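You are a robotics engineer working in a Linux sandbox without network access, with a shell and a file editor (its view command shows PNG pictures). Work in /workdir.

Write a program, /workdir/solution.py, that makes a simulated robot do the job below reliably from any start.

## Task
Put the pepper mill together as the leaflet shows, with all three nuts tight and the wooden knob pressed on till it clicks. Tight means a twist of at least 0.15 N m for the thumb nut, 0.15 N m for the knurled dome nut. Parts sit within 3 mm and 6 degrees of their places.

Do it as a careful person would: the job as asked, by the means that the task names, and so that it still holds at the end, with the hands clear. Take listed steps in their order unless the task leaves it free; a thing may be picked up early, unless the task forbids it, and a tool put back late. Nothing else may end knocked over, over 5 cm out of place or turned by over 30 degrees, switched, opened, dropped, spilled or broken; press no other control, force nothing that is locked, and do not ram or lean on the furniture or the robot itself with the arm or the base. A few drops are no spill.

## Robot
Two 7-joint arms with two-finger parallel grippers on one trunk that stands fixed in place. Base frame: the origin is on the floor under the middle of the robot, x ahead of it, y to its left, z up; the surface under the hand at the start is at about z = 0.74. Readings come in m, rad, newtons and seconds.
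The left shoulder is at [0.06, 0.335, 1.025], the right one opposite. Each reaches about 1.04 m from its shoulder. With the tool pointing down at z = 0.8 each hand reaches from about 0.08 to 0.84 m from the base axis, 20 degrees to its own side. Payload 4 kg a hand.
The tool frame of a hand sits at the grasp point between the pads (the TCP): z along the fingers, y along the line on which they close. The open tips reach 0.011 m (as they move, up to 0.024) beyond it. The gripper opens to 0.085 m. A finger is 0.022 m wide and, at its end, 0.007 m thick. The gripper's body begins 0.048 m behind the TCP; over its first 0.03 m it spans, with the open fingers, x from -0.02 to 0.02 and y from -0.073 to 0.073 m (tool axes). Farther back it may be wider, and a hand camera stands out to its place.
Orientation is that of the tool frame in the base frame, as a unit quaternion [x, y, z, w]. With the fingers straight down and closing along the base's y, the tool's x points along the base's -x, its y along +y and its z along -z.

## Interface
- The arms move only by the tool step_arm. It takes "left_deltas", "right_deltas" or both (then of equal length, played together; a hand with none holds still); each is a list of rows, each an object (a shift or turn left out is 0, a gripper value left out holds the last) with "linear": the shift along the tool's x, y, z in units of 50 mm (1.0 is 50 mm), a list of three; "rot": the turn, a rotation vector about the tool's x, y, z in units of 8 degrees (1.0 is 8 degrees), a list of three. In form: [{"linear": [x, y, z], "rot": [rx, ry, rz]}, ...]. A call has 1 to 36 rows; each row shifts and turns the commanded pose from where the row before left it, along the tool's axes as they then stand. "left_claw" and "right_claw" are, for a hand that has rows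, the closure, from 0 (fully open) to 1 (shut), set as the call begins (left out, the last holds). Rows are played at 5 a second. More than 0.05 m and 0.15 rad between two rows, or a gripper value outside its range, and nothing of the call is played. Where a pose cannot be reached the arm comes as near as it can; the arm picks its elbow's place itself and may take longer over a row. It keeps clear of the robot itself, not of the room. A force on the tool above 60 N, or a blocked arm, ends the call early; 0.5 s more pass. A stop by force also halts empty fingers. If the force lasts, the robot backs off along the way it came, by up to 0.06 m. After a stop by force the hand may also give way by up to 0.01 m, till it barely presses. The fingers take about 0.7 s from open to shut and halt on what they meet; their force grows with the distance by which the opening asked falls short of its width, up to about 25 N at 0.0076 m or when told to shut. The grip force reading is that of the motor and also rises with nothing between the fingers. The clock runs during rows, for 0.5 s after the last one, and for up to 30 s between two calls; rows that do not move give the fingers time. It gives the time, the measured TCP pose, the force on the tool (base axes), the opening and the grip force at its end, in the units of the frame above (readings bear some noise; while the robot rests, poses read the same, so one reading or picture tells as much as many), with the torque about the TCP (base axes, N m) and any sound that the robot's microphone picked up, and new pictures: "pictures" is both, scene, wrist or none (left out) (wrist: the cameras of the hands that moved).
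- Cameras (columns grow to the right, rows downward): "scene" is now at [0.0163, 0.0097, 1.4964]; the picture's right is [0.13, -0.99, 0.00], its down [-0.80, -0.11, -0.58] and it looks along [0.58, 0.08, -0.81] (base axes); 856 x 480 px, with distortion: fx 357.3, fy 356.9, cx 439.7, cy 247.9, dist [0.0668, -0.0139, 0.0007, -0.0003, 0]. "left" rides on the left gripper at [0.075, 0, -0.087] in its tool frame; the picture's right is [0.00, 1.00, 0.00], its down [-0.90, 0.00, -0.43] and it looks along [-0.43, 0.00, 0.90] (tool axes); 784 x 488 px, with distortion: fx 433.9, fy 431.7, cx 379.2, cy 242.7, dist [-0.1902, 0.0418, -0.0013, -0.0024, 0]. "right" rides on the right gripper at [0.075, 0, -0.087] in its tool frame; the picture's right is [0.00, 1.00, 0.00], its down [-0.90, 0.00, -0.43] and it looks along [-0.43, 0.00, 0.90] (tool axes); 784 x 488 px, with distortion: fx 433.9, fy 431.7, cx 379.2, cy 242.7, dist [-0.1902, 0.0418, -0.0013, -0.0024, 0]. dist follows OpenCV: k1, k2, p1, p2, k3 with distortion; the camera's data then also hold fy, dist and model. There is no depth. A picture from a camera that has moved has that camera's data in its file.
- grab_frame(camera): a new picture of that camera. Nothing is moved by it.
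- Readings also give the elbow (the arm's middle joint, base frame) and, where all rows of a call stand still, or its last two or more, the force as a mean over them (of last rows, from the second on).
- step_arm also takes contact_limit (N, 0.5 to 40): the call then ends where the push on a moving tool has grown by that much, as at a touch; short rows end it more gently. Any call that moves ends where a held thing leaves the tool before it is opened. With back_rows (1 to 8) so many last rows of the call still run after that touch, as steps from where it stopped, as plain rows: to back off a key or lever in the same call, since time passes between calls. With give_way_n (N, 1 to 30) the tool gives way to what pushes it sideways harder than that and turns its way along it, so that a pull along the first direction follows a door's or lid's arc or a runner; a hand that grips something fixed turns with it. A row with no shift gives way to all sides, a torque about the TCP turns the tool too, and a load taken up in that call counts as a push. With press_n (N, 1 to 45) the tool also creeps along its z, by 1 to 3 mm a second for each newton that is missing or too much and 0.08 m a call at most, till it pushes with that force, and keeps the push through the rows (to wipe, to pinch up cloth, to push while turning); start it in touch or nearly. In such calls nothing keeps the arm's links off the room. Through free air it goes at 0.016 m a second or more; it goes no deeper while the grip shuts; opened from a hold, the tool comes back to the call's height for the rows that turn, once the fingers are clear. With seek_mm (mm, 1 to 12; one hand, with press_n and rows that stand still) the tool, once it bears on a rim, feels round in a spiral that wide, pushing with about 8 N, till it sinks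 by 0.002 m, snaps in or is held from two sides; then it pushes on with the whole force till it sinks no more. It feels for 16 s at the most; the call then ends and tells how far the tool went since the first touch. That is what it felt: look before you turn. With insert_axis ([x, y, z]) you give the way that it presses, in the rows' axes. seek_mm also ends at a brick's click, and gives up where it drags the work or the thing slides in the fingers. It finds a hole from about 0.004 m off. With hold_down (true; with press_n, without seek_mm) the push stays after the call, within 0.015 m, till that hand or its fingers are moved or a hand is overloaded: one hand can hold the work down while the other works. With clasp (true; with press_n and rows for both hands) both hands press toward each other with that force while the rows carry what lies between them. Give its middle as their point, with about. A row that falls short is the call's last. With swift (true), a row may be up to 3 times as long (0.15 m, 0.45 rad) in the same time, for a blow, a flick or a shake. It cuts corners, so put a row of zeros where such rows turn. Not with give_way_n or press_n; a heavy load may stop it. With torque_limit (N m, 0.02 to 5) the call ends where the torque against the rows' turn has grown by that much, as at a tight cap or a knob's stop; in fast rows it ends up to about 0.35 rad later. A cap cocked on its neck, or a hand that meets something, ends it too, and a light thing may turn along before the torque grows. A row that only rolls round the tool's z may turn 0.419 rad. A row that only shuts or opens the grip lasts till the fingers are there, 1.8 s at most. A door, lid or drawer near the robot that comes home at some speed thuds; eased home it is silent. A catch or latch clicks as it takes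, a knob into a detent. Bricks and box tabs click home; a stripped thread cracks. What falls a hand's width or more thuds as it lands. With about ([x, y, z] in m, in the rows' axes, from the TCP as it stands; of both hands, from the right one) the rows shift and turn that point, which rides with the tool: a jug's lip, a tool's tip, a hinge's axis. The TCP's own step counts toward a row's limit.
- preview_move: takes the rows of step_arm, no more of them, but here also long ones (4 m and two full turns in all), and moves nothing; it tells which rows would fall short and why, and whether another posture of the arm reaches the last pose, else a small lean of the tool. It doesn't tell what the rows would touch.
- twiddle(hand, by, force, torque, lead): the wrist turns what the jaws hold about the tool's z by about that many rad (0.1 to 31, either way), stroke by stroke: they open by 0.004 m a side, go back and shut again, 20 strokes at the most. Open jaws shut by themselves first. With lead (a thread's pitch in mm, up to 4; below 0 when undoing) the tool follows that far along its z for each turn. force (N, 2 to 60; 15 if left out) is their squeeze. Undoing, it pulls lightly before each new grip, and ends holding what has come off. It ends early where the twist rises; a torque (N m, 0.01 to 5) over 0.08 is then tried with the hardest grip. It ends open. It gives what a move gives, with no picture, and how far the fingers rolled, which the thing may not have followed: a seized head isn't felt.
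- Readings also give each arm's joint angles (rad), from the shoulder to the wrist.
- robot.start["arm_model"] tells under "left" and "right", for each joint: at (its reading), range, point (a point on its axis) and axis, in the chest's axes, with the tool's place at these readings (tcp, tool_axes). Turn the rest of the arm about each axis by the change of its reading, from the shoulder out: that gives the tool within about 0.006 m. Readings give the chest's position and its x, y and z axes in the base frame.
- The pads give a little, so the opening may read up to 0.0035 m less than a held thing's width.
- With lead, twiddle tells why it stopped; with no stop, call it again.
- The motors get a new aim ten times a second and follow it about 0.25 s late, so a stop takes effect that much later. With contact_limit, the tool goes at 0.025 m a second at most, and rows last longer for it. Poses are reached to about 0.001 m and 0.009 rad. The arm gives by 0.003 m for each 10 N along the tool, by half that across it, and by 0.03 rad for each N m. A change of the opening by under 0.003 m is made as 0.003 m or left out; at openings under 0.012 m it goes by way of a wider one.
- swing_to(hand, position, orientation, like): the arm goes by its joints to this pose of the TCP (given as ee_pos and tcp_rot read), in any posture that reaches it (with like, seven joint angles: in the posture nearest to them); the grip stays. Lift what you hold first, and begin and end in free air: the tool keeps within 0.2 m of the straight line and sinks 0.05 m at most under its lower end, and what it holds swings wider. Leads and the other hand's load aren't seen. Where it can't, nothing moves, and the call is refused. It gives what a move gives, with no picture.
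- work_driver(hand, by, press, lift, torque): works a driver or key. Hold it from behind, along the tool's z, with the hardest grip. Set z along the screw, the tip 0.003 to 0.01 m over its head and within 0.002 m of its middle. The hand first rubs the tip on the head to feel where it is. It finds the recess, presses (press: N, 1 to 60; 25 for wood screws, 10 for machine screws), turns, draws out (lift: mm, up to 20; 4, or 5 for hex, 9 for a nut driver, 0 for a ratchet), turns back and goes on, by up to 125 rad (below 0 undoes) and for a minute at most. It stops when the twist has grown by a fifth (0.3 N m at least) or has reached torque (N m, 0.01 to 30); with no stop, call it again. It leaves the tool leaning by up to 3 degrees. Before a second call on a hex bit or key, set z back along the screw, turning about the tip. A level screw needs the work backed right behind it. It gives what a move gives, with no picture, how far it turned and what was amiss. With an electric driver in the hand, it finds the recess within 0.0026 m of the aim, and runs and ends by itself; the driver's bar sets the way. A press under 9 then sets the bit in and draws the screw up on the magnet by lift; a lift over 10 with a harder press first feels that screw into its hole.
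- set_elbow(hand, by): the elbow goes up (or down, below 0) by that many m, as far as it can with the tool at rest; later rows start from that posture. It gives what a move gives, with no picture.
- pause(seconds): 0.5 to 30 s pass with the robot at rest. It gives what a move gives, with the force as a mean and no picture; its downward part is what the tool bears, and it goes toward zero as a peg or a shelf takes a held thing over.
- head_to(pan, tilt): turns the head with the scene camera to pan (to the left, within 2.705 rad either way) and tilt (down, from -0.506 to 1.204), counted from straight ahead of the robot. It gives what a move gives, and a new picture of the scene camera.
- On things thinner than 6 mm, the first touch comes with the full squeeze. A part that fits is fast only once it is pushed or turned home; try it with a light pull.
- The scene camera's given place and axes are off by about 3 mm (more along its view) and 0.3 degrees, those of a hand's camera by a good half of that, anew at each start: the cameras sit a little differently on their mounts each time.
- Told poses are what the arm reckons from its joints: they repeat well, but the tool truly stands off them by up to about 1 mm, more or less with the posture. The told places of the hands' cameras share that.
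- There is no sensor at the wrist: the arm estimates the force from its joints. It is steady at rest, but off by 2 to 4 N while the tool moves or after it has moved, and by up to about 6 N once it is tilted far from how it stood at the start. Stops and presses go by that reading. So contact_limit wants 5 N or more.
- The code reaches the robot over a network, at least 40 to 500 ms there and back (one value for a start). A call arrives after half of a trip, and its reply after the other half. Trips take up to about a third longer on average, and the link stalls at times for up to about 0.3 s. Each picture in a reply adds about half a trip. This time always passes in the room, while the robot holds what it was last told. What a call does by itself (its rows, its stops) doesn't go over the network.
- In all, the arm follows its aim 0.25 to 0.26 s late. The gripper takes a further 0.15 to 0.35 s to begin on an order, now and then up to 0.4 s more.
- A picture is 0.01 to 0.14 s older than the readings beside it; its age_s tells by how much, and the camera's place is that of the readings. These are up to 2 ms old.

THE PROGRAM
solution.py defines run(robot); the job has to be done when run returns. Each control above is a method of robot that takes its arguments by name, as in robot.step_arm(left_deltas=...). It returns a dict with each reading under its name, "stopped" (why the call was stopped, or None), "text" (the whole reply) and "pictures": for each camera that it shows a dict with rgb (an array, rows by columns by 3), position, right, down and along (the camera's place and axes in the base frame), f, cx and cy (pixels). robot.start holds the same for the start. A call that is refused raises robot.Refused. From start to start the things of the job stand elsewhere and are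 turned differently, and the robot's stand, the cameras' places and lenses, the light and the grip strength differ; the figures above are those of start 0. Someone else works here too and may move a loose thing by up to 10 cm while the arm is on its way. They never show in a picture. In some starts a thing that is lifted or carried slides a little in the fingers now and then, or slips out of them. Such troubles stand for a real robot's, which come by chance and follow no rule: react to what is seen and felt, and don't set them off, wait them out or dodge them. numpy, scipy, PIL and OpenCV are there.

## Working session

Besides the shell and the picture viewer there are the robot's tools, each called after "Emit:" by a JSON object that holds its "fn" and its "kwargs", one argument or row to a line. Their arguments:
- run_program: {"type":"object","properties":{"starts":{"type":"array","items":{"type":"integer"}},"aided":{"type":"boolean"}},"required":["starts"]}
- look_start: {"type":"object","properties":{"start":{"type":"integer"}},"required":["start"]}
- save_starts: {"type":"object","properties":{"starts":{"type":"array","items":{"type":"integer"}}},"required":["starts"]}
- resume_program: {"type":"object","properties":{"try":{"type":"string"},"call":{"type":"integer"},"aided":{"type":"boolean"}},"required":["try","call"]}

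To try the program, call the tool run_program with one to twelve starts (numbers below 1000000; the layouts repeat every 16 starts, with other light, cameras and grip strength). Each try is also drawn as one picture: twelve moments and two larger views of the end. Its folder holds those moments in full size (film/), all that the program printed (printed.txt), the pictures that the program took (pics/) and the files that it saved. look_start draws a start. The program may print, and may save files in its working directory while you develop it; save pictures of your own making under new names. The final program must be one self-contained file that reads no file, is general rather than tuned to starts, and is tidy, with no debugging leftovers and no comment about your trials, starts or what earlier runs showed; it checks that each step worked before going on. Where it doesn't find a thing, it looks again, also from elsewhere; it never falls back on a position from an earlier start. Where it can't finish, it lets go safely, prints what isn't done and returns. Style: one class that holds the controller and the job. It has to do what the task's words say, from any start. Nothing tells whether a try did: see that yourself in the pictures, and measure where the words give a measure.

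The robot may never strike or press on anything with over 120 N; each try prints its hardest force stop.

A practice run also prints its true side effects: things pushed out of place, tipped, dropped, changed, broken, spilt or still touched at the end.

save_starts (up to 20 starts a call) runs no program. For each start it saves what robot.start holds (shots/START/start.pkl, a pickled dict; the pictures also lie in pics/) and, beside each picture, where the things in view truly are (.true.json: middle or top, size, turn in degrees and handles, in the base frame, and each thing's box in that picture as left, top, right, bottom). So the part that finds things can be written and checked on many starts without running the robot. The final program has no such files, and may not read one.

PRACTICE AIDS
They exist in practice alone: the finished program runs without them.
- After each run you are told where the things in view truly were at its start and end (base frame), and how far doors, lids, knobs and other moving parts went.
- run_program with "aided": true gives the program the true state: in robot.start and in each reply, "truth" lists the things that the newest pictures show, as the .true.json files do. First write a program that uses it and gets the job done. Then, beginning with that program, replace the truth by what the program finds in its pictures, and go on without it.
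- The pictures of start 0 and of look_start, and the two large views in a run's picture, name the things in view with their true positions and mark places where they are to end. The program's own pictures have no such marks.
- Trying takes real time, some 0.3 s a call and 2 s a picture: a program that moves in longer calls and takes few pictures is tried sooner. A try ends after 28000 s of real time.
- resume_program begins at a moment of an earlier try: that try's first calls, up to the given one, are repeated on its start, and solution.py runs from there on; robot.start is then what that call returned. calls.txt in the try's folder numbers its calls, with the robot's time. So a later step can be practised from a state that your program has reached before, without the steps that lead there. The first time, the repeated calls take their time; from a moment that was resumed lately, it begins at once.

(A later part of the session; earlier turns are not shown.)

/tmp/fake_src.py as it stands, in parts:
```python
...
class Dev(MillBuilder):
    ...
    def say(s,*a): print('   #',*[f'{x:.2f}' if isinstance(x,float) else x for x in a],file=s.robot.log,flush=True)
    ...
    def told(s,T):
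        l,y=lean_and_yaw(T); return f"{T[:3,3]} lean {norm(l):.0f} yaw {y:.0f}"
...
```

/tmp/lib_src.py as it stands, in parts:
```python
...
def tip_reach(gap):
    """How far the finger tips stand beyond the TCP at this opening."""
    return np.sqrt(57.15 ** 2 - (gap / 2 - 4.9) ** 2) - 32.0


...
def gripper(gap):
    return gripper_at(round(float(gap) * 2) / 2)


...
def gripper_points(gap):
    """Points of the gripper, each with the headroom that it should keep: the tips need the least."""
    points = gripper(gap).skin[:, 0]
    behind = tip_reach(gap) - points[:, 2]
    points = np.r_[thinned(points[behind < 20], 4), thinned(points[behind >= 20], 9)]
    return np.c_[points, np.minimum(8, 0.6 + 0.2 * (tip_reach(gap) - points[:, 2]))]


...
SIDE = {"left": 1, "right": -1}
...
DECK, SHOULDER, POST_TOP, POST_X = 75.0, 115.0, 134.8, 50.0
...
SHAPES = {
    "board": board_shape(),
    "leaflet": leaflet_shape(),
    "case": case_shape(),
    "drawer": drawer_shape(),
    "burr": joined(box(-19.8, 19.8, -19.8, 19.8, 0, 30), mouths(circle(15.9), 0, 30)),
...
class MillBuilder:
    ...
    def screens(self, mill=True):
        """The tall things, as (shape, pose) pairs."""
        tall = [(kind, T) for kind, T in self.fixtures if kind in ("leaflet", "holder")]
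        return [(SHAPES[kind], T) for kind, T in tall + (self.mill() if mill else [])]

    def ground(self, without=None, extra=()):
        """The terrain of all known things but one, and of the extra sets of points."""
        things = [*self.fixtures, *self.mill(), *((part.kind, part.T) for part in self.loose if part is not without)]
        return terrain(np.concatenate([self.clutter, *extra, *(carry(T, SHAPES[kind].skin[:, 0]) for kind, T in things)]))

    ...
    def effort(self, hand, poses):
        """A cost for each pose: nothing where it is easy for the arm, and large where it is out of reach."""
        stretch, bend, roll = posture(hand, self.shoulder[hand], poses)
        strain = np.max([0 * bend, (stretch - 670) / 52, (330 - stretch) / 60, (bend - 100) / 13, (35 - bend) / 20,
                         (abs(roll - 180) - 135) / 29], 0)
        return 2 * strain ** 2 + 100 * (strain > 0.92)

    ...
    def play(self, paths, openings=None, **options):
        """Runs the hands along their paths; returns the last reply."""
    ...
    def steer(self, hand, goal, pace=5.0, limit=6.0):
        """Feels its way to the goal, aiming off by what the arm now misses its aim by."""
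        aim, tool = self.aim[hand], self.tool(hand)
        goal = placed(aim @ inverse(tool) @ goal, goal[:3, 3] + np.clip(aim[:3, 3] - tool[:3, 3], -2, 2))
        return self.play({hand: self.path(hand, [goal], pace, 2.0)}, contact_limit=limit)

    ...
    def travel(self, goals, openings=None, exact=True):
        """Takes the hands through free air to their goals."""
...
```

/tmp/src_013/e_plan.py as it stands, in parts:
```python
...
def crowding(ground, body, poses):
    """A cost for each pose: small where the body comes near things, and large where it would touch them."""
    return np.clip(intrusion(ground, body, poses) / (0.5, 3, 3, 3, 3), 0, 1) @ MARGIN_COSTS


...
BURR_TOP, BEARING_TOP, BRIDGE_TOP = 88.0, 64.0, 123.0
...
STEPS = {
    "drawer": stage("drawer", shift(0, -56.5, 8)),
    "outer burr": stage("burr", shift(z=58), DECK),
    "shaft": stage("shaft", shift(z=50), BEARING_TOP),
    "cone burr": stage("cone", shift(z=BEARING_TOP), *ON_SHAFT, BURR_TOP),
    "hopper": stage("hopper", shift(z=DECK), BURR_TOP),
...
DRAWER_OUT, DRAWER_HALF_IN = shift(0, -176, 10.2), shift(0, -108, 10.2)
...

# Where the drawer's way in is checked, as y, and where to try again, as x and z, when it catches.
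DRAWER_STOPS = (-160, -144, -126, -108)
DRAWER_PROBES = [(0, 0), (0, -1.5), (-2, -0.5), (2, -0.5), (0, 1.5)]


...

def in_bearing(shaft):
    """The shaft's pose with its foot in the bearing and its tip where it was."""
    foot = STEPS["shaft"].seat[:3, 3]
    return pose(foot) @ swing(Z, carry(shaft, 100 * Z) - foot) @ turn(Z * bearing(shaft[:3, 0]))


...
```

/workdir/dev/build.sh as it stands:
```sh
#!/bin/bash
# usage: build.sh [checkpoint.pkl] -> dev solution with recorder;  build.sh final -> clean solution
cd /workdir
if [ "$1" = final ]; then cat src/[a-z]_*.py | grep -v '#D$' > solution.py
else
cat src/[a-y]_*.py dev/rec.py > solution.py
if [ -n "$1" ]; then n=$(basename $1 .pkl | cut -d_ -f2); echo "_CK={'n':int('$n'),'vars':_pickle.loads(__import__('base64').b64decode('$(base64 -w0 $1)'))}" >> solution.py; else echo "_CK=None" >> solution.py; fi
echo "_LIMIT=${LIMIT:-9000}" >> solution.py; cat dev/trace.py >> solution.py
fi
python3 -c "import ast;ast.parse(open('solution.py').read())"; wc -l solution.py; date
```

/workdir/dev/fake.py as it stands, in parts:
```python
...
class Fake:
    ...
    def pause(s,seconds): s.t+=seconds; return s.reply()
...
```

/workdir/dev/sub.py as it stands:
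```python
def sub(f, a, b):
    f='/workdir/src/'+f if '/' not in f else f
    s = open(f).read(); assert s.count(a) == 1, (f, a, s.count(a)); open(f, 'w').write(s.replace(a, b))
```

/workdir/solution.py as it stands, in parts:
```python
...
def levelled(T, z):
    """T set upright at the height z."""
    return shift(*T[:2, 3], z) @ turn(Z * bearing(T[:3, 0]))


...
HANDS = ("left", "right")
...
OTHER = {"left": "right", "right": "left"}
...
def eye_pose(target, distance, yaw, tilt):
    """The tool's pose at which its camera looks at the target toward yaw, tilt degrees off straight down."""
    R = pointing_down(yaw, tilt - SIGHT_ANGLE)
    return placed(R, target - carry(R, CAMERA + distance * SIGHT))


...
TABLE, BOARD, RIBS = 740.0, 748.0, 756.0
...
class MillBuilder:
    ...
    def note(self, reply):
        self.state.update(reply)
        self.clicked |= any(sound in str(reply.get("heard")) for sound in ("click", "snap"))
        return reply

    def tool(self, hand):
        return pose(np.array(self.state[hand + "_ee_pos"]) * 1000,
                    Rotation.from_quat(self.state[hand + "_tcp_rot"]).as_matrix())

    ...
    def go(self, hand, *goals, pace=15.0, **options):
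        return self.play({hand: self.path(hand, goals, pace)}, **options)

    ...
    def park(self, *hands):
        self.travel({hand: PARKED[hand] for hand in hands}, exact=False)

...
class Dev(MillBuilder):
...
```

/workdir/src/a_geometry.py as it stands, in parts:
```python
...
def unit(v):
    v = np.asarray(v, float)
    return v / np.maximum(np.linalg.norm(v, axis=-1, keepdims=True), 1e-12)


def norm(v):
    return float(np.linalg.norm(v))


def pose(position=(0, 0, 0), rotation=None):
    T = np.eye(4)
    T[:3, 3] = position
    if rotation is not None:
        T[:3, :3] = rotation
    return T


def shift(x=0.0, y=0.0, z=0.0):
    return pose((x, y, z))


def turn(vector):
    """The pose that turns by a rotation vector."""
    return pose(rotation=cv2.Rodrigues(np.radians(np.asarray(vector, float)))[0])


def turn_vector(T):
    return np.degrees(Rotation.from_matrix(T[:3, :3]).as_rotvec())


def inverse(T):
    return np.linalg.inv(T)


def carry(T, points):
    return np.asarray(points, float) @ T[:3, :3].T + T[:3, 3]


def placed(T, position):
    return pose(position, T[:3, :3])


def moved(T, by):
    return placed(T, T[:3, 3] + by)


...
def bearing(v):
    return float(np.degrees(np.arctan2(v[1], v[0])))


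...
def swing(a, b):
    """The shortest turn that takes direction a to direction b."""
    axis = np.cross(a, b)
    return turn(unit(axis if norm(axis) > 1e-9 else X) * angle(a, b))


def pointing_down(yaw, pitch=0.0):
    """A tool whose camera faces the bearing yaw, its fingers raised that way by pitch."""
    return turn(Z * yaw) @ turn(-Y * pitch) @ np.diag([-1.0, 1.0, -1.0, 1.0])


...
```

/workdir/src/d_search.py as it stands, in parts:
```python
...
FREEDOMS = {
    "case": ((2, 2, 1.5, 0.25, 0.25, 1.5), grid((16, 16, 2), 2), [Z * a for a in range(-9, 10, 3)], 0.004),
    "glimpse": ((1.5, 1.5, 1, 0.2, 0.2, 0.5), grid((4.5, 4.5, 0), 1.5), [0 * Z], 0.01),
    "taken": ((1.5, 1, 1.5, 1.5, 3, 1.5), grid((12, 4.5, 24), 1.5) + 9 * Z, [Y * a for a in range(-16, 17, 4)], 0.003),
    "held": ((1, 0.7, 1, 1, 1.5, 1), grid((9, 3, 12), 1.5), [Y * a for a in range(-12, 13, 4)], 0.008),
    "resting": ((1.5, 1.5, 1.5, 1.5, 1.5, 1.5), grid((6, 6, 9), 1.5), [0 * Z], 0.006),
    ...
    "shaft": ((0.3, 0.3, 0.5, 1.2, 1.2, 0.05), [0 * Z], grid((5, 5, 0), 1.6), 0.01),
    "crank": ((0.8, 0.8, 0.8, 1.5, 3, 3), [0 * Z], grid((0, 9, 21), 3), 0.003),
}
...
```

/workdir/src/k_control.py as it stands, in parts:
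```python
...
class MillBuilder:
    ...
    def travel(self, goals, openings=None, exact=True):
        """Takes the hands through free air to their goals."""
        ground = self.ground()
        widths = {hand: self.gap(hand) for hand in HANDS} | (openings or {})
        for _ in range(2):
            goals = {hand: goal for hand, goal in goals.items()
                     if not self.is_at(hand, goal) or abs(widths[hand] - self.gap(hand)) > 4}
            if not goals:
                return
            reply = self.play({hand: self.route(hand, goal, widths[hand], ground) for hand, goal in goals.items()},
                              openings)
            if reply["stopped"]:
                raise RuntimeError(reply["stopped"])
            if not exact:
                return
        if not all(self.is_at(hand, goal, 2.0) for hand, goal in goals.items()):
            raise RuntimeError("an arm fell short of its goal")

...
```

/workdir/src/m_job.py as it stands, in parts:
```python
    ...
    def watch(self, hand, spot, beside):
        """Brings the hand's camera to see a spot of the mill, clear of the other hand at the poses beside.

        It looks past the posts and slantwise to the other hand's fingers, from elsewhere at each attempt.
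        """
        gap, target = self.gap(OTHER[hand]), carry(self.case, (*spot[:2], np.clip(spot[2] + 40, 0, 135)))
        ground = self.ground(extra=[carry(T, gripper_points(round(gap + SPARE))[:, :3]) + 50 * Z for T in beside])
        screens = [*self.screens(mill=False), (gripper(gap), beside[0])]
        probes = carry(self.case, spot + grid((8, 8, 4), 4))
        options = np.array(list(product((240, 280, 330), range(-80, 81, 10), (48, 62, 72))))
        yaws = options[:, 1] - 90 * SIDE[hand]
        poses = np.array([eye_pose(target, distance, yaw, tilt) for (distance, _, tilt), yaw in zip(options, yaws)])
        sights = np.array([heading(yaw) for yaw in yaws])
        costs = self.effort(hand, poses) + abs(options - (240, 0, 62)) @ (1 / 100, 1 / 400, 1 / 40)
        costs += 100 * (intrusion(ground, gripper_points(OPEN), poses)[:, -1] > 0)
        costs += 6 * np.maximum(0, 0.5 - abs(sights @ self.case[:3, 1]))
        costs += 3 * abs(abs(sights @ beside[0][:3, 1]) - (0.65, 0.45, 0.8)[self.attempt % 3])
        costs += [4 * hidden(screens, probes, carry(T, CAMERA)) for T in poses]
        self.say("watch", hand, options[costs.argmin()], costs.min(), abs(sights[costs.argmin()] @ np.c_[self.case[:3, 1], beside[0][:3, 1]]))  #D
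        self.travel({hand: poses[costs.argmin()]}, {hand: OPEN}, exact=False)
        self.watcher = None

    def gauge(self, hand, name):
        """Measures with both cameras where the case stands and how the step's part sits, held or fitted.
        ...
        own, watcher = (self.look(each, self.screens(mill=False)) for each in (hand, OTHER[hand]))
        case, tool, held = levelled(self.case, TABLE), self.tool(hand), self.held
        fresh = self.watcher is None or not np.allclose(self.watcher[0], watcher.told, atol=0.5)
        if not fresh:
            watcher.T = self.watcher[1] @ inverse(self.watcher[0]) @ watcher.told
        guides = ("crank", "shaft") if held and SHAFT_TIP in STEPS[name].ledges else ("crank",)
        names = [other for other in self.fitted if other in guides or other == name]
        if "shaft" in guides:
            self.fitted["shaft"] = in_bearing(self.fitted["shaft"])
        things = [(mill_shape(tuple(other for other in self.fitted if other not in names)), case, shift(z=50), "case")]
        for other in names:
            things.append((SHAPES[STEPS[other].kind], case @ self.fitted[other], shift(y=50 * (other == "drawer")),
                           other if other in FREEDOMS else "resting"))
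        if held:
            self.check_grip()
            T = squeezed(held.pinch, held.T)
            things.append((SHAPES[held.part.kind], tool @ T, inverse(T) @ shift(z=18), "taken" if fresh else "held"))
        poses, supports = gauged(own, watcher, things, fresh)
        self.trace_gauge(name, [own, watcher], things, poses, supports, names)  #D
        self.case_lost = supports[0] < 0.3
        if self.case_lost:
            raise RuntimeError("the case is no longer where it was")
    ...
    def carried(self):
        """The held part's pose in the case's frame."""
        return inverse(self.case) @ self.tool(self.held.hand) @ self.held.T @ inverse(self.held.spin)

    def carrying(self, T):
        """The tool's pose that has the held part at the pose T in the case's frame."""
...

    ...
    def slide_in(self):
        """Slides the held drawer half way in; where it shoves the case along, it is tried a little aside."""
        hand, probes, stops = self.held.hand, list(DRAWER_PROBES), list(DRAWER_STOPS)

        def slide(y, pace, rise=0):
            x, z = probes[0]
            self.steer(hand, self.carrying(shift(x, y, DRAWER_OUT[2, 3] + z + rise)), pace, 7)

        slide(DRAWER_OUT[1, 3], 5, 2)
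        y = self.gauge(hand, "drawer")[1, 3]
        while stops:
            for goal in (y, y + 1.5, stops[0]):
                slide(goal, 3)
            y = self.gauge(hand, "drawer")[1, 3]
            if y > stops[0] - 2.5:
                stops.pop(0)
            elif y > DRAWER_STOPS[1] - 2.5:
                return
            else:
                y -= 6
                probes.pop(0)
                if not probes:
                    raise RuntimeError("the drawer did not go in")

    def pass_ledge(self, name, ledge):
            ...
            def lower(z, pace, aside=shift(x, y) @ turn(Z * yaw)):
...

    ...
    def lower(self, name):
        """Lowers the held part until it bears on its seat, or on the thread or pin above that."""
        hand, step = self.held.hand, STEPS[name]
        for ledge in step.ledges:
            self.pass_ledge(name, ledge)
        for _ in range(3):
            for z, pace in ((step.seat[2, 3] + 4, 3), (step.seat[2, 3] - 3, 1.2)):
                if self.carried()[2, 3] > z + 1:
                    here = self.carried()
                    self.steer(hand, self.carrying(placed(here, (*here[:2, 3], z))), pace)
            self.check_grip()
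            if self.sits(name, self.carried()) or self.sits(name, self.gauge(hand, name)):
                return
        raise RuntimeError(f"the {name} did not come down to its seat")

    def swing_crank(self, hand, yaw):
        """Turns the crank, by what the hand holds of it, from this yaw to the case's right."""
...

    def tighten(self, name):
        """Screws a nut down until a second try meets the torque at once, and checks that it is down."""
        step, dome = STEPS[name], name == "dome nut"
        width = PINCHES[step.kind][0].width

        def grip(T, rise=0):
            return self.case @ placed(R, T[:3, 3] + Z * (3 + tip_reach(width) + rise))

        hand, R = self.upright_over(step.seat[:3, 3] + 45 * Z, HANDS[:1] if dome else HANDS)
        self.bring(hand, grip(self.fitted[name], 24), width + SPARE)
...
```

```bash
cd /workdir; for s in 5 6 7 11 15 13; do echo == $s; grep "gauge drawer\|TROUBLE drawer" runs/014_start$s/log.txt | cut -c1-190 | head -24; done
```

```text
== 5
   # gauge drawer case 0.71 d[-0.1  0.1  0.1] -0.0 | HELD 0.62 [   0.4 -176.5   39.5] lean[-0.1  0.6] y0.1 d[0.5 0.2 0.5]
   # gauge drawer case 0.71 d[-0.3 -0.8  0.4] -0.0 | HELD 0.58 [   0.  -175.4   12.2] lean[-0.1  0.2] y0.1 d[-0.   0.1 -0.2]
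   # gauge drawer case 0.70 d[-0.3  4.4  0.4] -1.9 | HELD 0.61 [   5.3 -164.5   11.1] lean[-0.1  0.6] y2.3 d[ 0.2  0.2 -0.1]
   # gauge drawer case 0.71 d[0.1 5.1 0.4] -1.8 | HELD 0.65 [   5.2 -166.6    8.8] lean[ 0.  -0.1] y2.0 d[ 0.4  1.4 -0.5]
   # gauge drawer case 0.71 d[0.4 6.2 0.3] -2.5 | HELD 0.67 [   4.4 -166.4    9.1] lean[0.4 0.1] y2.4 d[-0.8  1.1  0.6]
   # gauge drawer case 0.69 d[-0.3  0.8  0. ] 0.0 | HELD 0.62 [   1.6 -159.5   10. ] lean[0.8 0. ] y-0.5 d[-0.1  0.5 -0.3]
   # gauge drawer case 0.71 d[-0.2 -0.1 -0.2] 0.0 | HELD 0.63 [   2.5 -144.5    9.6] lean[-0.9 -0.3] y0.3 d[-0.   1.4  1.2]
   # gauge drawer case 0.71 d[ 0.1  0.1 -0.2] -0.1 | HELD 0.60 [   2.9 -125.2    9.5] lean[-0.  -0.4] y-0.1 d[ 0.2  1.2 -0.2]
   # gauge drawer case 0.70 d[-0.2  0.4 -0.2] -0.3 | HELD 0.59 [   2.7 -108.7    8.9] lean[0.1 0.3] y0.5 d[-0.1  1.1 -0. ]
   # gauge drawer case 0.73 d[ 3.6 -1.1 -1. ] 0.1 | drawer 0.66 [  -0.2 -107.6    0.6] lean[7.9 0.3] y0.5
   # gauge drawer case 0.75 d[-0.   1.6 -0.6] 0.1 | drawer 0.69 [   0.4 -107.8    1.1] lean[7.3 0.1] y0.3
   # gauge drawer case 0.77 d[ 0.   0.  -0.5] -0.0 | drawer 0.74 [  0.3 -53.3  10.1] lean[7.9 0. ] y0.2
== 6
   # gauge drawer case 0.71 d[ 0.4  0.3 -0.4] 0.0 | HELD 0.60 [  -0.7 -170.8   41.3] lean[-0.6 -0.5] y-0.3 d[ 0.9  5.5 -0.6]
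   # gauge drawer case 0.71 d[-0.2  0.5 -0.5] -0.1 | HELD 0.62 [   0.5 -183.    12.9] lean[-0.3 -0.4] y0.3 d[-0.  -0.8 -0.5]
   # gauge drawer case 0.71 d[ 0.9  7.7 -0.5] -1.4 | HELD 0.59 [   4.  -167.5   10.4] lean[-0.3 -0.2] y1.4 d[-0.4 -0.8  0.2]
   # gauge drawer case 0.75 d[ 0.5  7.4 -0.7] -0.7 | HELD 0.57 [   1.5 -168.3    8.5] lean[-0.2 -0.1] y0.5 d[-0.  -0.7  0.2]
   # gauge drawer case 0.72 d[ 0.9  8.1 -0.7] -1.1 | HELD 0.58 [   0.5 -167.5    9.6] lean[0.3 0.1] y1.2 d[ 0.2 -0.8  0.2]
   # gauge drawer case 0.72 d[ 0.7  7.5 -0.8] -0.2 | HELD 0.55 [   2.6 -168.3    9.5] lean[-0.2 -0. ] y0.4 d[-0.1 -0.7  0. ]
   # gauge drawer case 0.71 d[ 0.1  4.8 -0.7] -2.2 | HELD 0.57 [   6.6 -164.6   11.9] lean[ 0.8 -0.1] y2.4 d[-0.2 -0.9  0.1]
   # TROUBLE drawer the drawer did not go in
   # gauge drawer case 0.70 d[1.1 0.  0.3] 0.1 | HELD 0.65 [  -1.9 -176.    38.9] lean[-0.6  0.1] y-0.4 d[ 0.1 -0.4  0.8]
   # gauge drawer case 0.68 d[ 0.2 -0.1  0.9] 0.0 | HELD 0.60 [   0.4 -176.    11.6] lean[ 0.4 -0.3] y0.1 d[ 0.1 -0.3 -0.3]
   # gauge drawer case 0.67 d[0.9 3.8 1.4] -1.4 | HELD 0.60 [   3.2 -164.2    9.2] lean[ 0.1 -0.4] y1.1 d[-0.1 -0.7  0.2]
   # gauge drawer case 0.68 d[0.4 3.6 1.7] -1.3 | HELD 0.61 [   2.4 -163.5    8.7] lean[-0.1 -0.3] y1.4 d[-0.1 -1.1 -0.3]
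   # gauge drawer case 0.71 d[1.  6.9 2. ] -2.9 | HELD 0.59 [   5.4 -165.5    9.5] lean[ 0.3 -0.2] y3.1 d[-0.1 -0.4  0.1]
   # gauge drawer case 0.73 d[-0.2  4.3  2.1] 1.7 | HELD 0.58 [  -3.1 -164.9    9.4] lean[-0.2 -0.2] y-2.2 d[0.6 0.3 0.1]
   # gauge drawer case 0.75 d[0.2 8.2 2.2] -1.1 | HELD 0.61 [   2.8 -168.1   12.1] lean[-0.4 -0.1] y1.0 d[-0.5 -0.5 -0.2]
   # TROUBLE drawer the drawer did not go in
   # gauge drawer case 0.69 d[-0.   0.  -0.2] -0.1 | HELD 0.61 [   0.4 -174.8   42.4] lean[-0.3  0.7] y0.2 d[-0.4  0.9  0.9]
   # gauge drawer case 0.70 d[ 0.2 -0.2 -0.2] 0.0 | HELD 0.56 [  -0.  -176.4   12.1] lean[ 0.7 -0.1] y-0.1 d[ 0.1 -0.2  0.6]
   # gauge drawer case 0.67 d[ 0.4 -0.1 -0.2] 0.1 | HELD 0.58 [  -0.5 -160.8   10.3] lean[-0.4 -0.2] y-0.4 d[-0.1 -0.3 -0. ]
   # gauge drawer case 0.67 d[ 0.6 -0.1 -0.4] 0.1 | HELD 0.60 [  -0.3 -144.9   10. ] lean[-0.2  0.3] y-0.1 d[-0.2 -0.4  0.2]
   # gauge drawer case 0.68 d[ 0.   0.  -0.5] -0.0 | HELD 0.63 [  -0.2 -124.9    9.9] lean[0.3 0.1] y0.5 d[-0.  -0.6  0.2]
   # gauge drawer case 0.68 d[-0.2 -0.  -0.7] -0.1 | HELD 0.63 [  -0.1 -107.6   11. ] lean[ 0.5 -0.3] y0.5 d[-0.1 -0.5  0.4]
   # gauge drawer case 0.72 d[-0.8 -0.   0.5] 0.1 | drawer 0.68 [  -1.  -108.5    1. ] lean[7.4 0.1] y-0.3
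   # gauge drawer case 0.73 d[ 0.1 -0.8 -0.6] -0.1 | drawer 0.63 [  -2.9 -108.8    2. ] lean[7.7 0. ] y-0.2
== 7
   # gauge drawer case 0.68 d[-0.  -0.2 -0.4] -0.0 | HELD 0.69 [   1.8 -175.    39.9] lean[-0.6  0.2] y0.3 d[ 1.4 -0.3 -0.8]
   # gauge drawer case 0.70 d[-0.7  0.  -0.6] 0.0 | HELD 0.68 [  -0.4 -175.5   10.9] lean[ 0.5 -0.1] y0.1 d[-0.3 -0.4  0.5]
   # gauge drawer case 0.69 d[-0.4 -0.3 -0.9] -0.1 | HELD 0.69 [   1.  -161.5   10.8] lean[-0.2  0.2] y0.2 d[ 0.   0.7 -0.4]
   # gauge drawer case 0.69 d[ 0.2 -0.5 -0.8] 0.0 | HELD 0.71 [   0.1 -143.8    9.1] lean[ 0.2 -0.3] y0.1 d[-0.2  1.2  0.9]
   # gauge drawer case 0.70 d[ 0.1 -0.2 -0.7] 0.0 | HELD 0.67 [  -0.8 -124.5   10.4] lean[0.3 0.2] y-0.1 d[ 0.1  0.9 -0.5]
   # gauge drawer case 0.70 d[ 0.  -0.2 -0.7] 0.1 | HELD 0.65 [  -0.3 -107.5    9.2] lean[ 0.3 -0.2] y-0.2 d[0.  1.3 0.3]
   # gauge drawer case 0.71 d[ 0.1  0.6 -0.5] -0.0 | drawer 0.60 [   0.5 -108.1    1.3] lean[ 7.  -0.3] y-0.0
   # gauge drawer case 0.77 d[ 0.1  0.8 -0.2] 0.1 | drawer 0.66 [   0.4 -107.9    1.2] lean[7.3 0. ] y0.1
   # gauge drawer case 0.69 d[ 0.  -0.  -0.3] 0.1 | drawer 0.57 [ -2.3 -57.1  10.6] lean[ 4.1 -0.1] y-0.4
== 11
   # gauge drawer case 0.65 d[ 0.2  0.4 -0.1] -0.0 | HELD 0.56 [   2.5 -175.7   41.2] lean[-0.2 -1.9] y0.1 d[ 1.7 -0.1 -0.9]
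   # gauge drawer case 0.68 d[-0.2  0.   0.2] 0.0 | HELD 0.52 [  -0.  -176.2   12.4] lean[-0.2  0.1] y0.2 d[-0.  -0.1 -0.2]
   # gauge drawer case 0.66 d[-0.3 -0.2  0.7] -0.0 | HELD 0.53 [   0.5 -159.5    9.2] lean[-0.1 -0.4] y-0.3 d[ 0.1 -0.1  0.1]
   # gauge drawer case 0.67 d[0.2 0.8 0.6] -0.3 | HELD 0.51 [  -1.4 -145.3   10.5] lean[-0.1  1.7] y0.2 d[-0.4  0.1 -0.5]
   # gauge drawer case 0.68 d[-0.5 -0.2  0.3] -0.1 | HELD 0.52 [   0.5 -125.5   10.8] lean[ 0. -0.] y0.4 d[-0.2 -0.2 -0.4]
   # gauge drawer case 0.65 d[-0.   0.   0.4] -0.0 | HELD 0.54 [  -0.2 -108.7    9.5] lean[-0.1 -0. ] y-0.1 d[-0.2 -0.3 -0.3]
   # gauge drawer case 0.70 d[-0.8  1.   0.3] 0.1 | drawer 0.64 [  -0.7 -108.3    0.7] lean[8.  0.1] y-0.7
   # gauge drawer case 0.75 d[-1.7 -1.3 -0.4] 0.3 | drawer 0.67 [  -1.4 -108.7    0.6] lean[7.5 0.2] y-0.7
   # gauge drawer case 0.76 d[ 0.3  0.2 -0. ] 0.1 | drawer 0.63 [  0.3 -55.5   8.7] lean[4.3 0. ] y0.1
== 15
   # gauge drawer case 0.74 d[-0.1  0.3 -0.1] -0.0 | HELD 0.59 [  -0.9 -177.3   37.9] lean[-0.7 -0.3] y-0.1 d[1.7 0.2 2.4]
   # gauge drawer case 0.74 d[ 0.2 -0.2 -0.5] 0.1 | HELD 0.56 [  -0.6 -175.8   15.6] lean[ 0.5 -0.1] y-0.1 d[-0.2 -0.1 -2.8]
   # gauge drawer case 0.74 d[ 0.1  5.  -0.5] 2.4 | HELD 0.52 [  -6.4 -164.7   10.5] lean[-0.2 -0.6] y-2.7 d[-0.1  0.4  0.2]
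   # gauge drawer case 0.75 d[ 0.2  4.8 -0.6] 2.1 | HELD 0.51 [  -5.8 -164.6    8.7] lean[-0.1 -0.1] y-2.4 d[-0. -0.  0.]
   # gauge drawer case 0.75 d[-0.1  2.6 -0.9] 0.9 | HELD 0.47 [  -3.9 -162.8   10.2] lean[-0.2 -0.2] y-0.9 d[-0.1  0.  -0.4]
   # gauge drawer case 0.72 d[ 0.9  4.8 -0.9] 2.3 | HELD 0.48 [  -5.3 -164.7    9. ] lean[ 0.3 -0.2] y-2.4 d[-0.2 -0.1  0.8]
   # gauge drawer case 0.72 d[-0.1  4.2 -1. ] 1.9 | HELD 0.52 [  -4.5 -164.7    7.9] lean[-0.2  0.1] y-2.0 d[-0.1 -0.   3.8]
   # TROUBLE drawer the drawer did not go in
   # gauge drawer case 0.77 d[ 0.8 -0.5 -0.3] 0.0 | HELD 0.62 [   4. -176.   44.] lean[0.3 0.4] y-0.2 d[-4.6  0.1 -4.7]
   # gauge drawer case 0.75 d[-0.2 -0.1 -0.5] -0.0 | HELD 0.57 [  -0.  -176.4   13.1] lean[-0.2  0.2] y-0.2 d[ 0.1  0.1 -0.2]
   # gauge drawer case 0.74 d[-0.2 -0.2 -0.5] -0.0 | HELD 0.54 [   0.1 -159.7   10.7] lean[ 0.3 -0.4] y-0.3 d[-0.  -0.3  0.1]
   # gauge drawer case 0.73 d[-0.3 -0.  -0.5] -0.2 | HELD 0.53 [   0.9 -144.     9.8] lean[-0.  -0.1] y0.2 d[ 0.  -0.4 -0.1]
   # gauge drawer case 0.74 d[-1.4  0.3 -0.3] -0.6 | HELD 0.54 [   2.  -125.8   10.4] lean[0.4 0.1] y0.6 d[-0.  -0.2 -0.2]
   # gauge drawer case 0.72 d[-1.3  0.5 -0.4] -0.5 | HELD 0.55 [   2.3 -108.    10.9] lean[0.2 0. ] y0.7 d[-0.  -0.4 -0.2]
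   # gauge drawer case 0.75 d[-3.1  2.  -0. ] -0.1 | drawer 0.64 [   1.3 -110.1    0.2] lean[8.  0.2] y1.3
   # gauge drawer case 0.77 d[-1.   1.9 -0.8] -0.1 | drawer 0.64 [   2.8 -110.3    0.9] lean[ 8.3 -0.1] y1.3
   # gauge drawer case 0.78 d[ 1.4 -0.6 -0.4] 0.2 | drawer 0.57 [ -0.2 -56.1   9.3] lean[-4.7 -0. ] y-0.1
== 13
   # gauge drawer case 0.77 d[-0.5 -0.2  0.1] -0.1 | HELD 0.65 [   2.2 -175.9   40.7] lean[-0.4 -0.6] y-0.1 d[-1.1  0.9 -0.1]
   # gauge drawer case 0.75 d[-0.3 -0.1  0.3] 0.0 | HELD 0.63 [   0.2 -176.3   12.8] lean[-0.2 -0.2] y-0.2 d[ 0.4  0.2 -0.7]
   # gauge drawer case 0.75 d[ 0.5 -0.2  0.1] 0.1 | HELD 0.64 [  -0.5 -159.6    9.5] lean[-0.3  0.1] y-0.4 d[-0.4 -0.   0.2]
   # gauge drawer case 0.76 d[-0.8  0.5  0. ] -0.5 | HELD 0.62 [   1.9 -143.7   10. ] lean[ 1.4 -0.6] y1.5 d[-0.1  0.6  0.4]
   # gauge drawer case 0.75 d[ 0.   0.3 -0.1] 0.0 | HELD 0.63 [  -0.5 -127.3   10. ] lean[-1.1  0.3] y-0.7 d[ 0.2  0.2 -0.1]
   # gauge drawer case 0.74 d[-0.1  0.1 -0.2] -0.0 | HELD 0.66 [   0.2 -107.1   10.1] lean[0.4 0. ] y0.3 d[-0.1  0.   0.1]
   # gauge drawer case 0.72 d[-0.3  1.3  0.1] 0.0 | drawer 0.65 [  -0.5 -108.     1.2] lean[8.  0.3] y0.3
   # gauge drawer case 0.68 d[-0.1 -0.5  0.1] -0.1 | drawer 0.49 [  -2.7 -109.1    2.6] lean[7.3 0.4] y0.3
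   # gauge drawer case 0.70 d[ 2.1 -1.8  0.1] 0.1 | drawer 0.60 [ -0.2 -54.9  11.1] lean[ 4.8 -0. ] y-0.1
```

```bash
cd /workdir; cp -r src /tmp/src_014b; cat > /tmp/e.py <<'EOF'
from sub import sub
# 1. drawer watch
sub('m_job.py', '''        screens = [*self.screens(mill=False), (gripper(gap), beside[0])]
''', '''        screens = [*self.screens(mill=spot[2] < BEARING_TOP), (gripper(gap), beside[0])]
''')
# 2. adaptive drawer probe
sub('m_job.py', '''        """Slides the held drawer half way in; where it shoves the case along, it is tried a little aside."""
        hand, probes, stops = self.held.hand, list(DRAWER_PROBES), list(DRAWER_STOPS)

        def slide(y, pace, rise=0):
            x, z = probes[0]
            self.steer(hand, self.carrying(shift(x, y, DRAWER_OUT[2, 3] + z + rise)), pace, 7)

        slide(DRAWER_OUT[1, 3], 5, 2)
        y = self.gauge(hand, "drawer")[1, 3]
        while stops:
            for goal in (y, y + 1.5, stops[0]):
                slide(goal, 3)
            y = self.gauge(hand, "drawer")[1, 3]
            if y > stops[0] - 2.5:
                stops.pop(0)
            elif y > DRAWER_STOPS[1] - 2.5:
                return
            else:
                y -= 6
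                probes.pop(0)
                if not probes:
                    raise RuntimeError("the drawer did not go in")
''', '''        """Slides the held drawer half way in.

        A case that is shoved along turns if the drawer has met a jamb, and which way tells the side;
        if it does not turn, the drawer is tried higher or lower.
        """
        hand, stops, rises, x = self.held.hand, list(DRAWER_STOPS), list(DRAWER_RISES), 0.0

        def slide(y, pace, rise):
            self.steer(hand, self.carrying(shift(x, y, DRAWER_OUT[2, 3] + rise)), pace, 7)

        slide(DRAWER_OUT[1, 3], 5, 2)
        y = self.gauge(hand, "drawer")[1, 3]
        for _ in range(len(stops) + 5):
            before = self.case
            for goal in (y, y + 1.5, stops[0]):
                slide(goal, 3, rises[0])
            y, shove = self.gauge(hand, "drawer")[1, 3], inverse(before) @ self.case
            caught, swerve = y < stops[0] - 2.5, bearing(shove[:3, 0])
            if y > DRAWER_STOPS[1 if caught else -1] - 2.5:
                return
            if not caught:
                stops.pop(0)
            elif abs(swerve) > max(0.5, 0.22 * shove[1, 3]):
                x -= np.copysign(2.0, swerve)
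            else:
                rises.append(rises.pop(0))
            y -= 6 * caught
        raise RuntimeError("the drawer did not go in")
''')
sub('e_plan.py', '''# Where the drawer's way in is checked, as y, and where to try again, as x and z, when it catches.
DRAWER_STOPS = (-160, -144, -126, -108)
DRAWER_PROBES = [(0, 0), (0, -1.5), (-2, -0.5), (2, -0.5), (0, 1.5)]
''', '''# Where the drawer's way in is checked, as y, and how much higher it is tried when it catches.
DRAWER_STOPS = (-160, -144, -126, -108)
DRAWER_RISES = (0, 2, -2, 3.5, -3.5)
''')
# 4. shaft lean
sub('e_plan.py', '''def in_bearing(shaft):
    """The shaft's pose with its foot in the bearing and its tip where it was."""
    foot = STEPS["shaft"].seat[:3, 3]
    return pose(foot) @ swing(Z, carry(shaft, 100 * Z) - foot) @ turn(Z * bearing(shaft[:3, 0]))
''', '''def in_bearing(shaft, fitted):
    """The shaft's pose with its foot in the bearing, leaning as it did but no more than the fitted parts allow."""
    foot = STEPS["shaft"].seat[:3, 3]
    lean = turn_vector(swing(Z, carry(shaft, 100 * Z) - foot))
    most = 0.0 if "bush" in fitted else 2.6 if "bridge" in fitted else 6.0
    return pose(foot) @ turn(unit(lean) * min(norm(lean), most)) @ turn(Z * bearing(shaft[:3, 0]))
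''')
sub('m_job.py', '''            self.fitted["shaft"] = in_bearing(self.fitted["shaft"])
''', '''            self.fitted["shaft"] = in_bearing(self.fitted["shaft"], self.fitted)
''')
sub('m_job.py', '''            things.append((SHAPES[STEPS[other].kind], case @ self.fitted[other], shift(y=50 * (other == "drawer")),
                           other if other in FREEDOMS else "resting"))
''', '''            freedom = "bushed" if other == "shaft" and "bush" in self.fitted else other
            things.append((SHAPES[STEPS[other].kind], case @ self.fitted[other], shift(y=50 * (other == "drawer")),
                           freedom if freedom in FREEDOMS else "resting"))
''')
sub('d_search.py', '''    "crank": ((0.8''', '''    "bushed": ((0.15, 0.15, 0.5, 0.3, 0.3, 0.05), [0 * Z], [0 * Z], 0.01),
    "crank": ((0.8''')
# 5. let go past the last ledge
sub('m_job.py', '''        for _ in range(3):
            for z, pace in ((step.seat[2, 3] + 4, 3)''', '''        for _ in range(2):
            for z, pace in ((step.seat[2, 3] + 4, 3)''')
sub('m_job.py', '''                return
        raise RuntimeError(f"the {name} did not come down to its seat")
''', '''                return
        if not step.seat[2, 3] - 6 < self.carried()[2, 3] < step.ledges[-1] - 6:
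            raise RuntimeError(f"the {name} did not come down to its seat")
''')
# 3. hold the case
sub('m_job.py', '''    def tighten(self, name):
''', '''    def hold_case(self, hand):
        """Presses the shut fingers on a corner of the deck at the hand's side, so that the case cannot turn."""
        def toe_on(corner, swerve, pitch):
            R = pointing_down(bearing(-corner) + swerve, pitch)
            return self.case @ placed(R, corner - carry(R, (11, 0, tip_reach(0) - 2)))

        corners = [np.array([-48.0 * SIDE[hand], y, DECK]) for y in (-44, 44)]
        options = list(product(corners, (-40, -20, 0, 20, 40), (38, 45, 52)))
        poses = np.array([toe_on(*option) for option in options])
        costs = self.effort(hand, poses) + crowding(self.ground(), gripper_points(0), shift(z=6) @ poses)
        costs += [abs(swerve) / 100 + abs(pitch - 45) / 50 for _, swerve, pitch in options]
        T = poses[(costs - SIDE[hand] * np.minimum(0, 0.7 + SIDE[hand] * poses[:, 1, 2])).argmin()]
        self.say("hold", self.told(T), costs.min())  #D
        self.travel({hand: moved(T, 25 * Z) @ shift(z=-30)}, {hand: 0})
        self.steer(hand, moved(T, 3 * Z), limit=8)
        self.play({hand: [self.aim[hand]] * 10}, press_n=14, insert_axis=(-T[2, :3]).tolist(), hold_down=True)

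    def tighten(self, name):
''')
EOF
dev/py /tmp/e.py; cat dev/drops.py
```

```text
"""drops.py seed kinds: can the planner get dropped parts to their seats?"""
from fake import *
rng=np.random.default_rng(int(sys.argv[1])); kinds=sys.argv[2].split(',')
REST={'drawer':(0,),'burr':(0,90),'shaft':(90,),'cone':(0,96,180),'hopper':(0,75,180),'bridge':(0,),'nut':(0,70,180),'bush':(0,70,180),'collar':(0,),'crank':(0,),'dome':(0,90,150),'knob':(0,77,180)}
class Null: write=flush=lambda *a:0
for kind in kinds:
  for tilt in REST[kind]:
    res=[]; t0=time.time()
    for trial in range(int(os.environ.get('N',8))):
        r=Fake(int(rng.integers(16))); r.log=Null(); d=Dev(r); oracle(r); d.survey()
        name=[n for n,s in STEPS.items() if s.kind==kind][0]
        for n in list(STEPS)[:list(STEPS).index(name)]:
            d.fitted[n]=STEPS[n].seat; d.forget([p for p in d.loose if p.kind==STEPS[n].kind][0])
        part=[p for p in d.loose if p.kind==kind][0]; g=d.ground(part)
        while 1:
            xy=part.T[:2,3]+rng.random()*(d.case-part.T)[:2,3]+rng.normal(0,70,2)
            T=resting(kind,shift(*xy)@turn(Z*rng.uniform(0,360))@turn(Y*tilt)@pose(-SHAPES[kind].middle),TABLE)
            if g[tiles(carry(T,SHAPES[kind].skin[:,0]))][:,0].max()<=TABLE and abs(carry(inverse(d.case),T[:3,3])[:2]).max()>115: break
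        part.T=T; start=f"{carry(T,SHAPES[kind].middle)[:2].round()} case {carry(inverse(d.case),carry(T,SHAPES[kind].middle))[:2].round()} axis {bearing(T[:3,2]):.0f}"
        d.take=lambda *a:None; d.set_down=lambda T:setattr(part,'T',resting(kind,T,TABLE))
        ends=(DRAWER_OUT,DRAWER_HALF_IN) if name=='drawer' else (STEPS[name].seat,d.entry(name)); goal,other=d.case@ends; out='loop'
        for k in range(4):
            c=d.plan(part,spun(kind,goal),(other-goal)[:3,3])
            if c: out=f'{k}:{c.cost:.0f}'; break
            try: d.relay(part,None)
            except RuntimeError as e: out=f'FAIL{k}({start})'; break
        res.append(out)
    print(kind,tilt,*res,f'{time.time()-t0:.0f}s',flush=True)
```

```bash
cd /workdir; cat > /tmp/e.py <<'EOF'
from sub import sub
sub('m_job.py', '''        T = poses[(costs - SIDE[hand] * np.minimum(0, 0.7 + SIDE[hand] * poses[:, 1, 2])).argmin()]
''', '''        T = poses[(costs + SIDE[hand] * poses[:, 1, 2]).argmin()]
''')
EOF
dev/py /tmp/e.py; dev/build.sh; cat >> solution.py <<'EOF'
def _b(s):
    t=[t for t in s.robot.start['truth'] if t['name']=='pepper mill case'][0]
    s.case=levelled(pose(np.array(t['centre'])*1000)@turn(Z*t['yaw'])@shift(0,-5,-67.5),TABLE)
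    for hand in HANDS:
        s.park(OTHER[hand]); s.travel({hand:eye_pose(carry(s.case,100*Z),240,-90*SIDE[hand]+30*SIDE[hand],62)},exact=False)
        s.note(s.robot.pause(seconds=1)); print(hand,'free',s.state[hand+'_force'])
        s.hold_case(hand); print(s.state['text'][-300:]); print('pressed',s.state[hand+'_force'],carry(inverse(s.case),carry(s.tool(hand),(11,0,23))))
        s.note(s.robot.pause(seconds=3)); print('pause',s.state[hand+'_force'])
        o=OTHER[hand]; s.go(o,moved(s.aim[o],30*Z)); s.note(s.robot.pause(seconds=20)); print('later',s.state[hand+'_force'],carry(inverse(s.case),carry(s.tool(hand),(11,0,23))))
        s.note(s.robot.head_to(pan=0,tilt=0.95))
        s.go(hand,moved(s.aim[hand],25*Z)); print('lifted',s.state[hand+'_force'],carry(inverse(s.case),carry(s.tool(hand),(11,0,23))))
        s.go(hand,s.aim[hand]@shift(z=-40))
    s.park(*HANDS)
Dev.build=_b
EOF
```

```text
2215 solution.py
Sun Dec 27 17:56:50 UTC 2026
```

Emit:
{"fn": "run_program", "kwargs": {
  "starts": [0,8],
  "aided": true
}}

```text
start 0: the program ran to its end; ended at 119 s after 27 calls; force stops 0; side effects: none; picture: runs/015_start0/film.png
truly, at the start (base frame, m): pepper mill case middle [0.556, 0.093, 0.807], turned -82.0 degrees; mill drawer middle [0.49, 0.434, 0.765], turned 15.0 degrees; square outer burr middle [0.482, 0.286, 0.763], turned 20.0 degrees; mill shaft middle [0.648, 0.279, 0.803], turned -99.0 degrees; cone burr middle [0.702, 0.46, 0.769], turned 162.0 degrees; copper hopper middle [0.653, 0.38, 0.768], turned -99.0 degrees; mill bridge middle [0.687, -0.198, 0.76], turned -90.0 degrees; brass bush middle [0.539, -0.02, 0.748], turned 118.0 degrees; steel collar middle [0.575, -0.2, 0.752], turned -90.0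 degrees; mill crank middle [0.635, -0.192, 0.769], turned -90.0 degrees; thumb nut middle [0.645, -0.086, 0.755], turned -44.0 degrees; thumb nut middle [0.587, -0.144, 0.755], turned 100.0 degrees; knurled dome nut middle [0.41, -0.046, 0.749], turned -45.0 degrees; wooden crank knob middle [0.696, 0.06, 0.757], turned -33.0 degrees; ribbed white board middle [0.595, -0.2, 0.75], turned -90.0 degrees
truly, at the end (base frame, m): pepper mill case middle [0.556, 0.093, 0.807], turned -82.0 degrees; mill drawer middle [0.49, 0.434, 0.765], turned 15.0 degrees; square outer burr middle [0.482, 0.286, 0.763], turned 20.0 degrees; mill shaft middle [0.648, 0.279, 0.803], turned -99.0 degrees; cone burr middle [0.702, 0.46, 0.769], turned 162.0 degrees; copper hopper middle [0.653, 0.38, 0.768], turned -99.0 degrees; mill bridge middle [0.687, -0.198, 0.76], turned -90.0 degrees; brass bush middle [0.539, -0.02, 0.748], turned 118.0 degrees; steel collar middle [0.575, -0.2, 0.752], turned -90.0 degrees; mill crank middle [0.635, -0.192, 0.769], turned -90.0 degrees; thumb nut middle [0.645, -0.086, 0.755], turned -44.0 degrees; thumb nut middle [0.587, -0.144, 0.755], turned 100.0 degrees; knurled dome nut middle [0.41, -0.046, 0.749], turned -45.0 degrees; wooden crank knob middle [0.696, 0.06, 0.757], turned -33.0 degrees; folded orange t-shirt middle [0.555, -0.474, 0.771], turned -89.0 degrees; folded grey t-shirt middle [0.565, -0.47, 0.75], turned -91.0 degrees
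left free [2.2, 1.6, 1.9]
les: [-0.307, 0.08, 0.251, 1.799, -0.024, 1.262, -1.358]
right_elbow: [0.0921, -0.3458, 1.444]
left joints allow a turn about the tool's z of: [4.538, -2.443]
chest position: [-0.0005, -0.0, 1.0248]
chest axes: [[1.0, 0.0, 0.0003], [0.0, 1.0, 0.0], [-0.0003, 0.0, 1.0]]
head pan, tilt: [0.133, 0.946]
pressed [0.3, 2.2, 14.7] [-47.2  44.6  75.3]
pause [0.3, 2.2, 14.7]
later [0.3, 2.1, 14.8] [-47.   44.7  75.3]
lifted [1.4, 0.0, -1.6] [-46.8  43.5  91.8]
right free [-0.9, 0.0, -1.2]
 1.141, -1.082, 2.176, -0.412, -0.654, -1.787]
right_elbow: [0.4282, -0.425, 1.205]
right joints allow a turn about the tool's z of: [2.443, -6.283]
chest position: [-0.0005, -0.0001, 1.0248]
chest axes: [[1.0, 0.0, 0.0003], [0.0, 1.0, 0.0001], [-0.0003, -0.0001, 1.0]]
head pan, tilt: [0.002, 0.949]
pressed [-3.1, -3.6, 14.9] [ 47.9 -44.1  75.6]
pause [-3.1, -3.6, 15.0]
later [-2.7, -3.3, 13.2] [ 47.9 -44.   75.7]
lifted [-1.5, 0.4, -1.6] [ 47.8 -44.6  91.7]
wall 168 cpu 2 calls 27 done 0

start 8: the program ran to its end; ended at 109 s after 27 calls; force stops 0; side effects: none; picture: runs/015_start8/film.png
truly, at the start (base frame, m): pepper mill case middle [0.671, 0.061, 0.807], turned -90.0 degrees; mill drawer middle [0.632, 0.373, 0.765], turned -87.0 degrees; square outer burr middle [0.767, 0.493, 0.755], turned 83.0 degrees; mill shaft middle [0.767, 0.231, 0.803], turned -87.0 degrees; cone burr middle [0.603, 0.255, 0.769], turned 130.0 degrees; copper hopper middle [0.766, 0.396, 0.768], turned -140.0 degrees; mill bridge middle [0.787, -0.248, 0.76], turned -90.0 degrees; brass bush middle [0.547, -0.269, 0.748], turned 168.0 degrees; steel collar middle [0.675, -0.25, 0.752], turned -90.0 degrees; mill crank middle [0.735, -0.242,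 0.769], turned -90.0 degrees; thumb nut middle [0.623, -0.323, 0.755], turned -15.0 degrees; thumb nut middle [0.762, -0.085, 0.747], turned 150.0 degrees; knurled dome nut middle [0.446, -0.228, 0.749], turned 144.0 degrees; wooden crank knob middle [0.481, -0.367, 0.757], turned 33.0 degrees; ribbed white board middle [0.695, -0.25, 0.75], turned -90.0 degrees; large white board middle [0.678, 0.317, 0.759], turned -87.0 degrees
truly, at the end (base frame, m): pepper mill case middle [0.671, 0.061, 0.807], turned -90.0 degrees; mill drawer middle [0.632, 0.373, 0.765], turned -87.0 degrees; square outer burr middle [0.767, 0.493, 0.755], turned 83.0 degrees; mill shaft middle [0.767, 0.231, 0.803], turned -87.0 degrees; cone burr middle [0.603, 0.255, 0.769], turned 130.0 degrees; copper hopper middle [0.766, 0.396, 0.768], turned -140.0 degrees; mill bridge middle [0.787, -0.248, 0.76], turned -90.0 degrees; brass bush middle [0.547, -0.269, 0.748], turned 168.0 degrees; steel collar middle [0.675, -0.25, 0.752], turned -90.0 degrees; mill crank middle [0.735, -0.242, 0.769], turned -90.0 degrees; thumb nut middle [0.623, -0.323, 0.755], turned -15.0 degrees; thumb nut middle [0.762, -0.085, 0.747], turned 150.0 degrees; knurled dome nut middle [0.446, -0.228, 0.749], turned 144.0 degrees; wooden crank knob middle [0.481, -0.367, 0.757], turned 33.0 degrees; white cake box right front ear middle [0.411, 0.7, 0.741], turned to -0.0 degrees (shut 90.0, open 0.0); white cake box right side middle [0.518, 0.7, 0.741], turned to -0.0 degrees (shut 90.0, open 0.0)
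truly, parts that move: white cake box right side turns from 90 (shut) to 0 (open) degrees: -0 at the start, -0 to -0 on the way, -0 at the end; white cake box right front ear turns from 90 (shut) to 0 (open) degrees: -0 at the start, -0 to -0 on the way, -0 at the end
left free [0.9, 0.1, 0.6]
: [-0.677, 0.087, -0.157, 1.792, 0.016, 1.257, -1.401]
right_elbow: [0.0849, -0.3571, 1.4439]
left joints allow a turn about the tool's z of: [5.934, -2.269]
chest position: [-0.0005, -0.0, 1.0248]
chest axes: [[1.0, 0.0, 0.0004], [0.0, 1.0, 0.0], [-0.0004, 0.0, 1.0]]
head pan, tilt: [-0.024, 0.881]
pressed [-4.6, 3.4, 14.0] [-47.4 -43.6  75.5]
pause [-4.6, 3.4, 13.7]
later [-4.2, 3.2, 14.1] [-47.5 -43.4  75.5]
lifted [0.0, 0.8, -0.5] [-47.8 -44.2  91.2]
right free [-1.6, -3.0, -1.8]
0.977, -0.735, 1.676, -0.368, 0.166, -1.768]
right_elbow: [0.4011, -0.3928, 1.2639]
right joints allow a turn about the tool's z of: [2.094, -6.283]
chest position: [-0.0005, -0.0001, 1.0248]
chest axes: [[1.0, 0.0, 0.0004], [0.0, 1.0, 0.0001], [-0.0004, -0.0001, 1.0]]
head pan, tilt: [0.002, 0.949]
pressed [-4.4, -4.1, 14.6] [ 48.5 -43.1  75.4]
pause [-4.4, -4.0, 14.6]
later [-4.2, -4.1, 14.7] [ 48.5 -42.9  75.4]
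lifted [-1.9, -1.7, -1.8] [ 48.  -43.6  90.4]
wall 157 cpu 2 calls 27 done 0
```

```bash
cd /workdir; ls runs/015_start0/pics | head; grep "hold\|press_n" runs/015_start*/log.txt | cut -c1-250 | grep "#\|press_n"; dev/py - <<'EOF'
import cv2,glob,numpy as np
fs=sorted(glob.glob('/workdir/runs/015_start*/pics/*scene.png'))
fs=[f for f in fs if '000_' not in f]
ims=[cv2.imread(f)[60:420,150:700] for f in fs[:4]]
cv2.imwrite('/tmp/a.png',np.vstack([np.hstack(ims[:2]),np.hstack(ims[2:4])]))
EOF
```

```text
000_left.json
000_left.png
000_right.json
000_right.png
000_scene.json
000_scene.png
018_scene.json
018_scene.png
035_scene.json
035_scene.png
runs/015_start0/log.txt:   # hold [592.7 152.9 839. ] lean 45 yaw -125 0.10
runs/015_start0/log.txt:8 t=33.1 w=40 step_arm hold_case<_b {'left_deltas': 10, 'press_n': 14, 'insert_axis': [0.7071067811865475, -0.0, 0.7071067811865476], 'hold_down': True} l:[593.5, 152.4, 839.3] F[0.3, 2.2, 14.7] g0.0/15.5 q67=[1.585, -0.831]  
runs/015_start0/log.txt:   # hold [507.8  29.3 837.8] lean 52 yaw 55 0.24
runs/015_start0/log.txt:20 t=84.1 w=111 step_arm hold_case<_b {'right_deltas': 10, 'press_n': 14, 'insert_axis': [0.7880107536067215, -0.0, 0.615661475325658], 'hold_down': True} r:[507.4, 29.2, 838.3] F[-3.1, -3.6, 14.9] g0.0/15.1 q67=[-0.654, -1.78
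runs/015_start8/log.txt:   # hold [618.8 116.8 839. ] lean 45 yaw -67 0.24
runs/015_start8/log.txt:8 t=29.4 w=37 step_arm hold_case<_b {'left_deltas': 10, 'press_n': 14, 'insert_axis': [0.7071067811865475, -0.0, 0.7071067811865476], 'hold_down': True} l:[619.0, 116.4, 839.5] F[-4.6, 3.4, 14.0] g0.0/26.1 q67=[0.717, -0.853] 
runs/015_start8/log.txt:   # hold [618.8   5.2 839. ] lean 45 yaw 67 0.27
runs/015_start8/log.txt:20 t=76.2 w=101 step_arm hold_case<_b {'right_deltas': 10, 'press_n': 14, 'insert_axis': [0.7071067811865475, -0.0, 0.7071067811865476], 'hold_down': True} r:[619.5, 4.6, 839.4] F[-4.4, -4.1, 14.6] g0.0/25.9 q67=[0.166, -1.768
```

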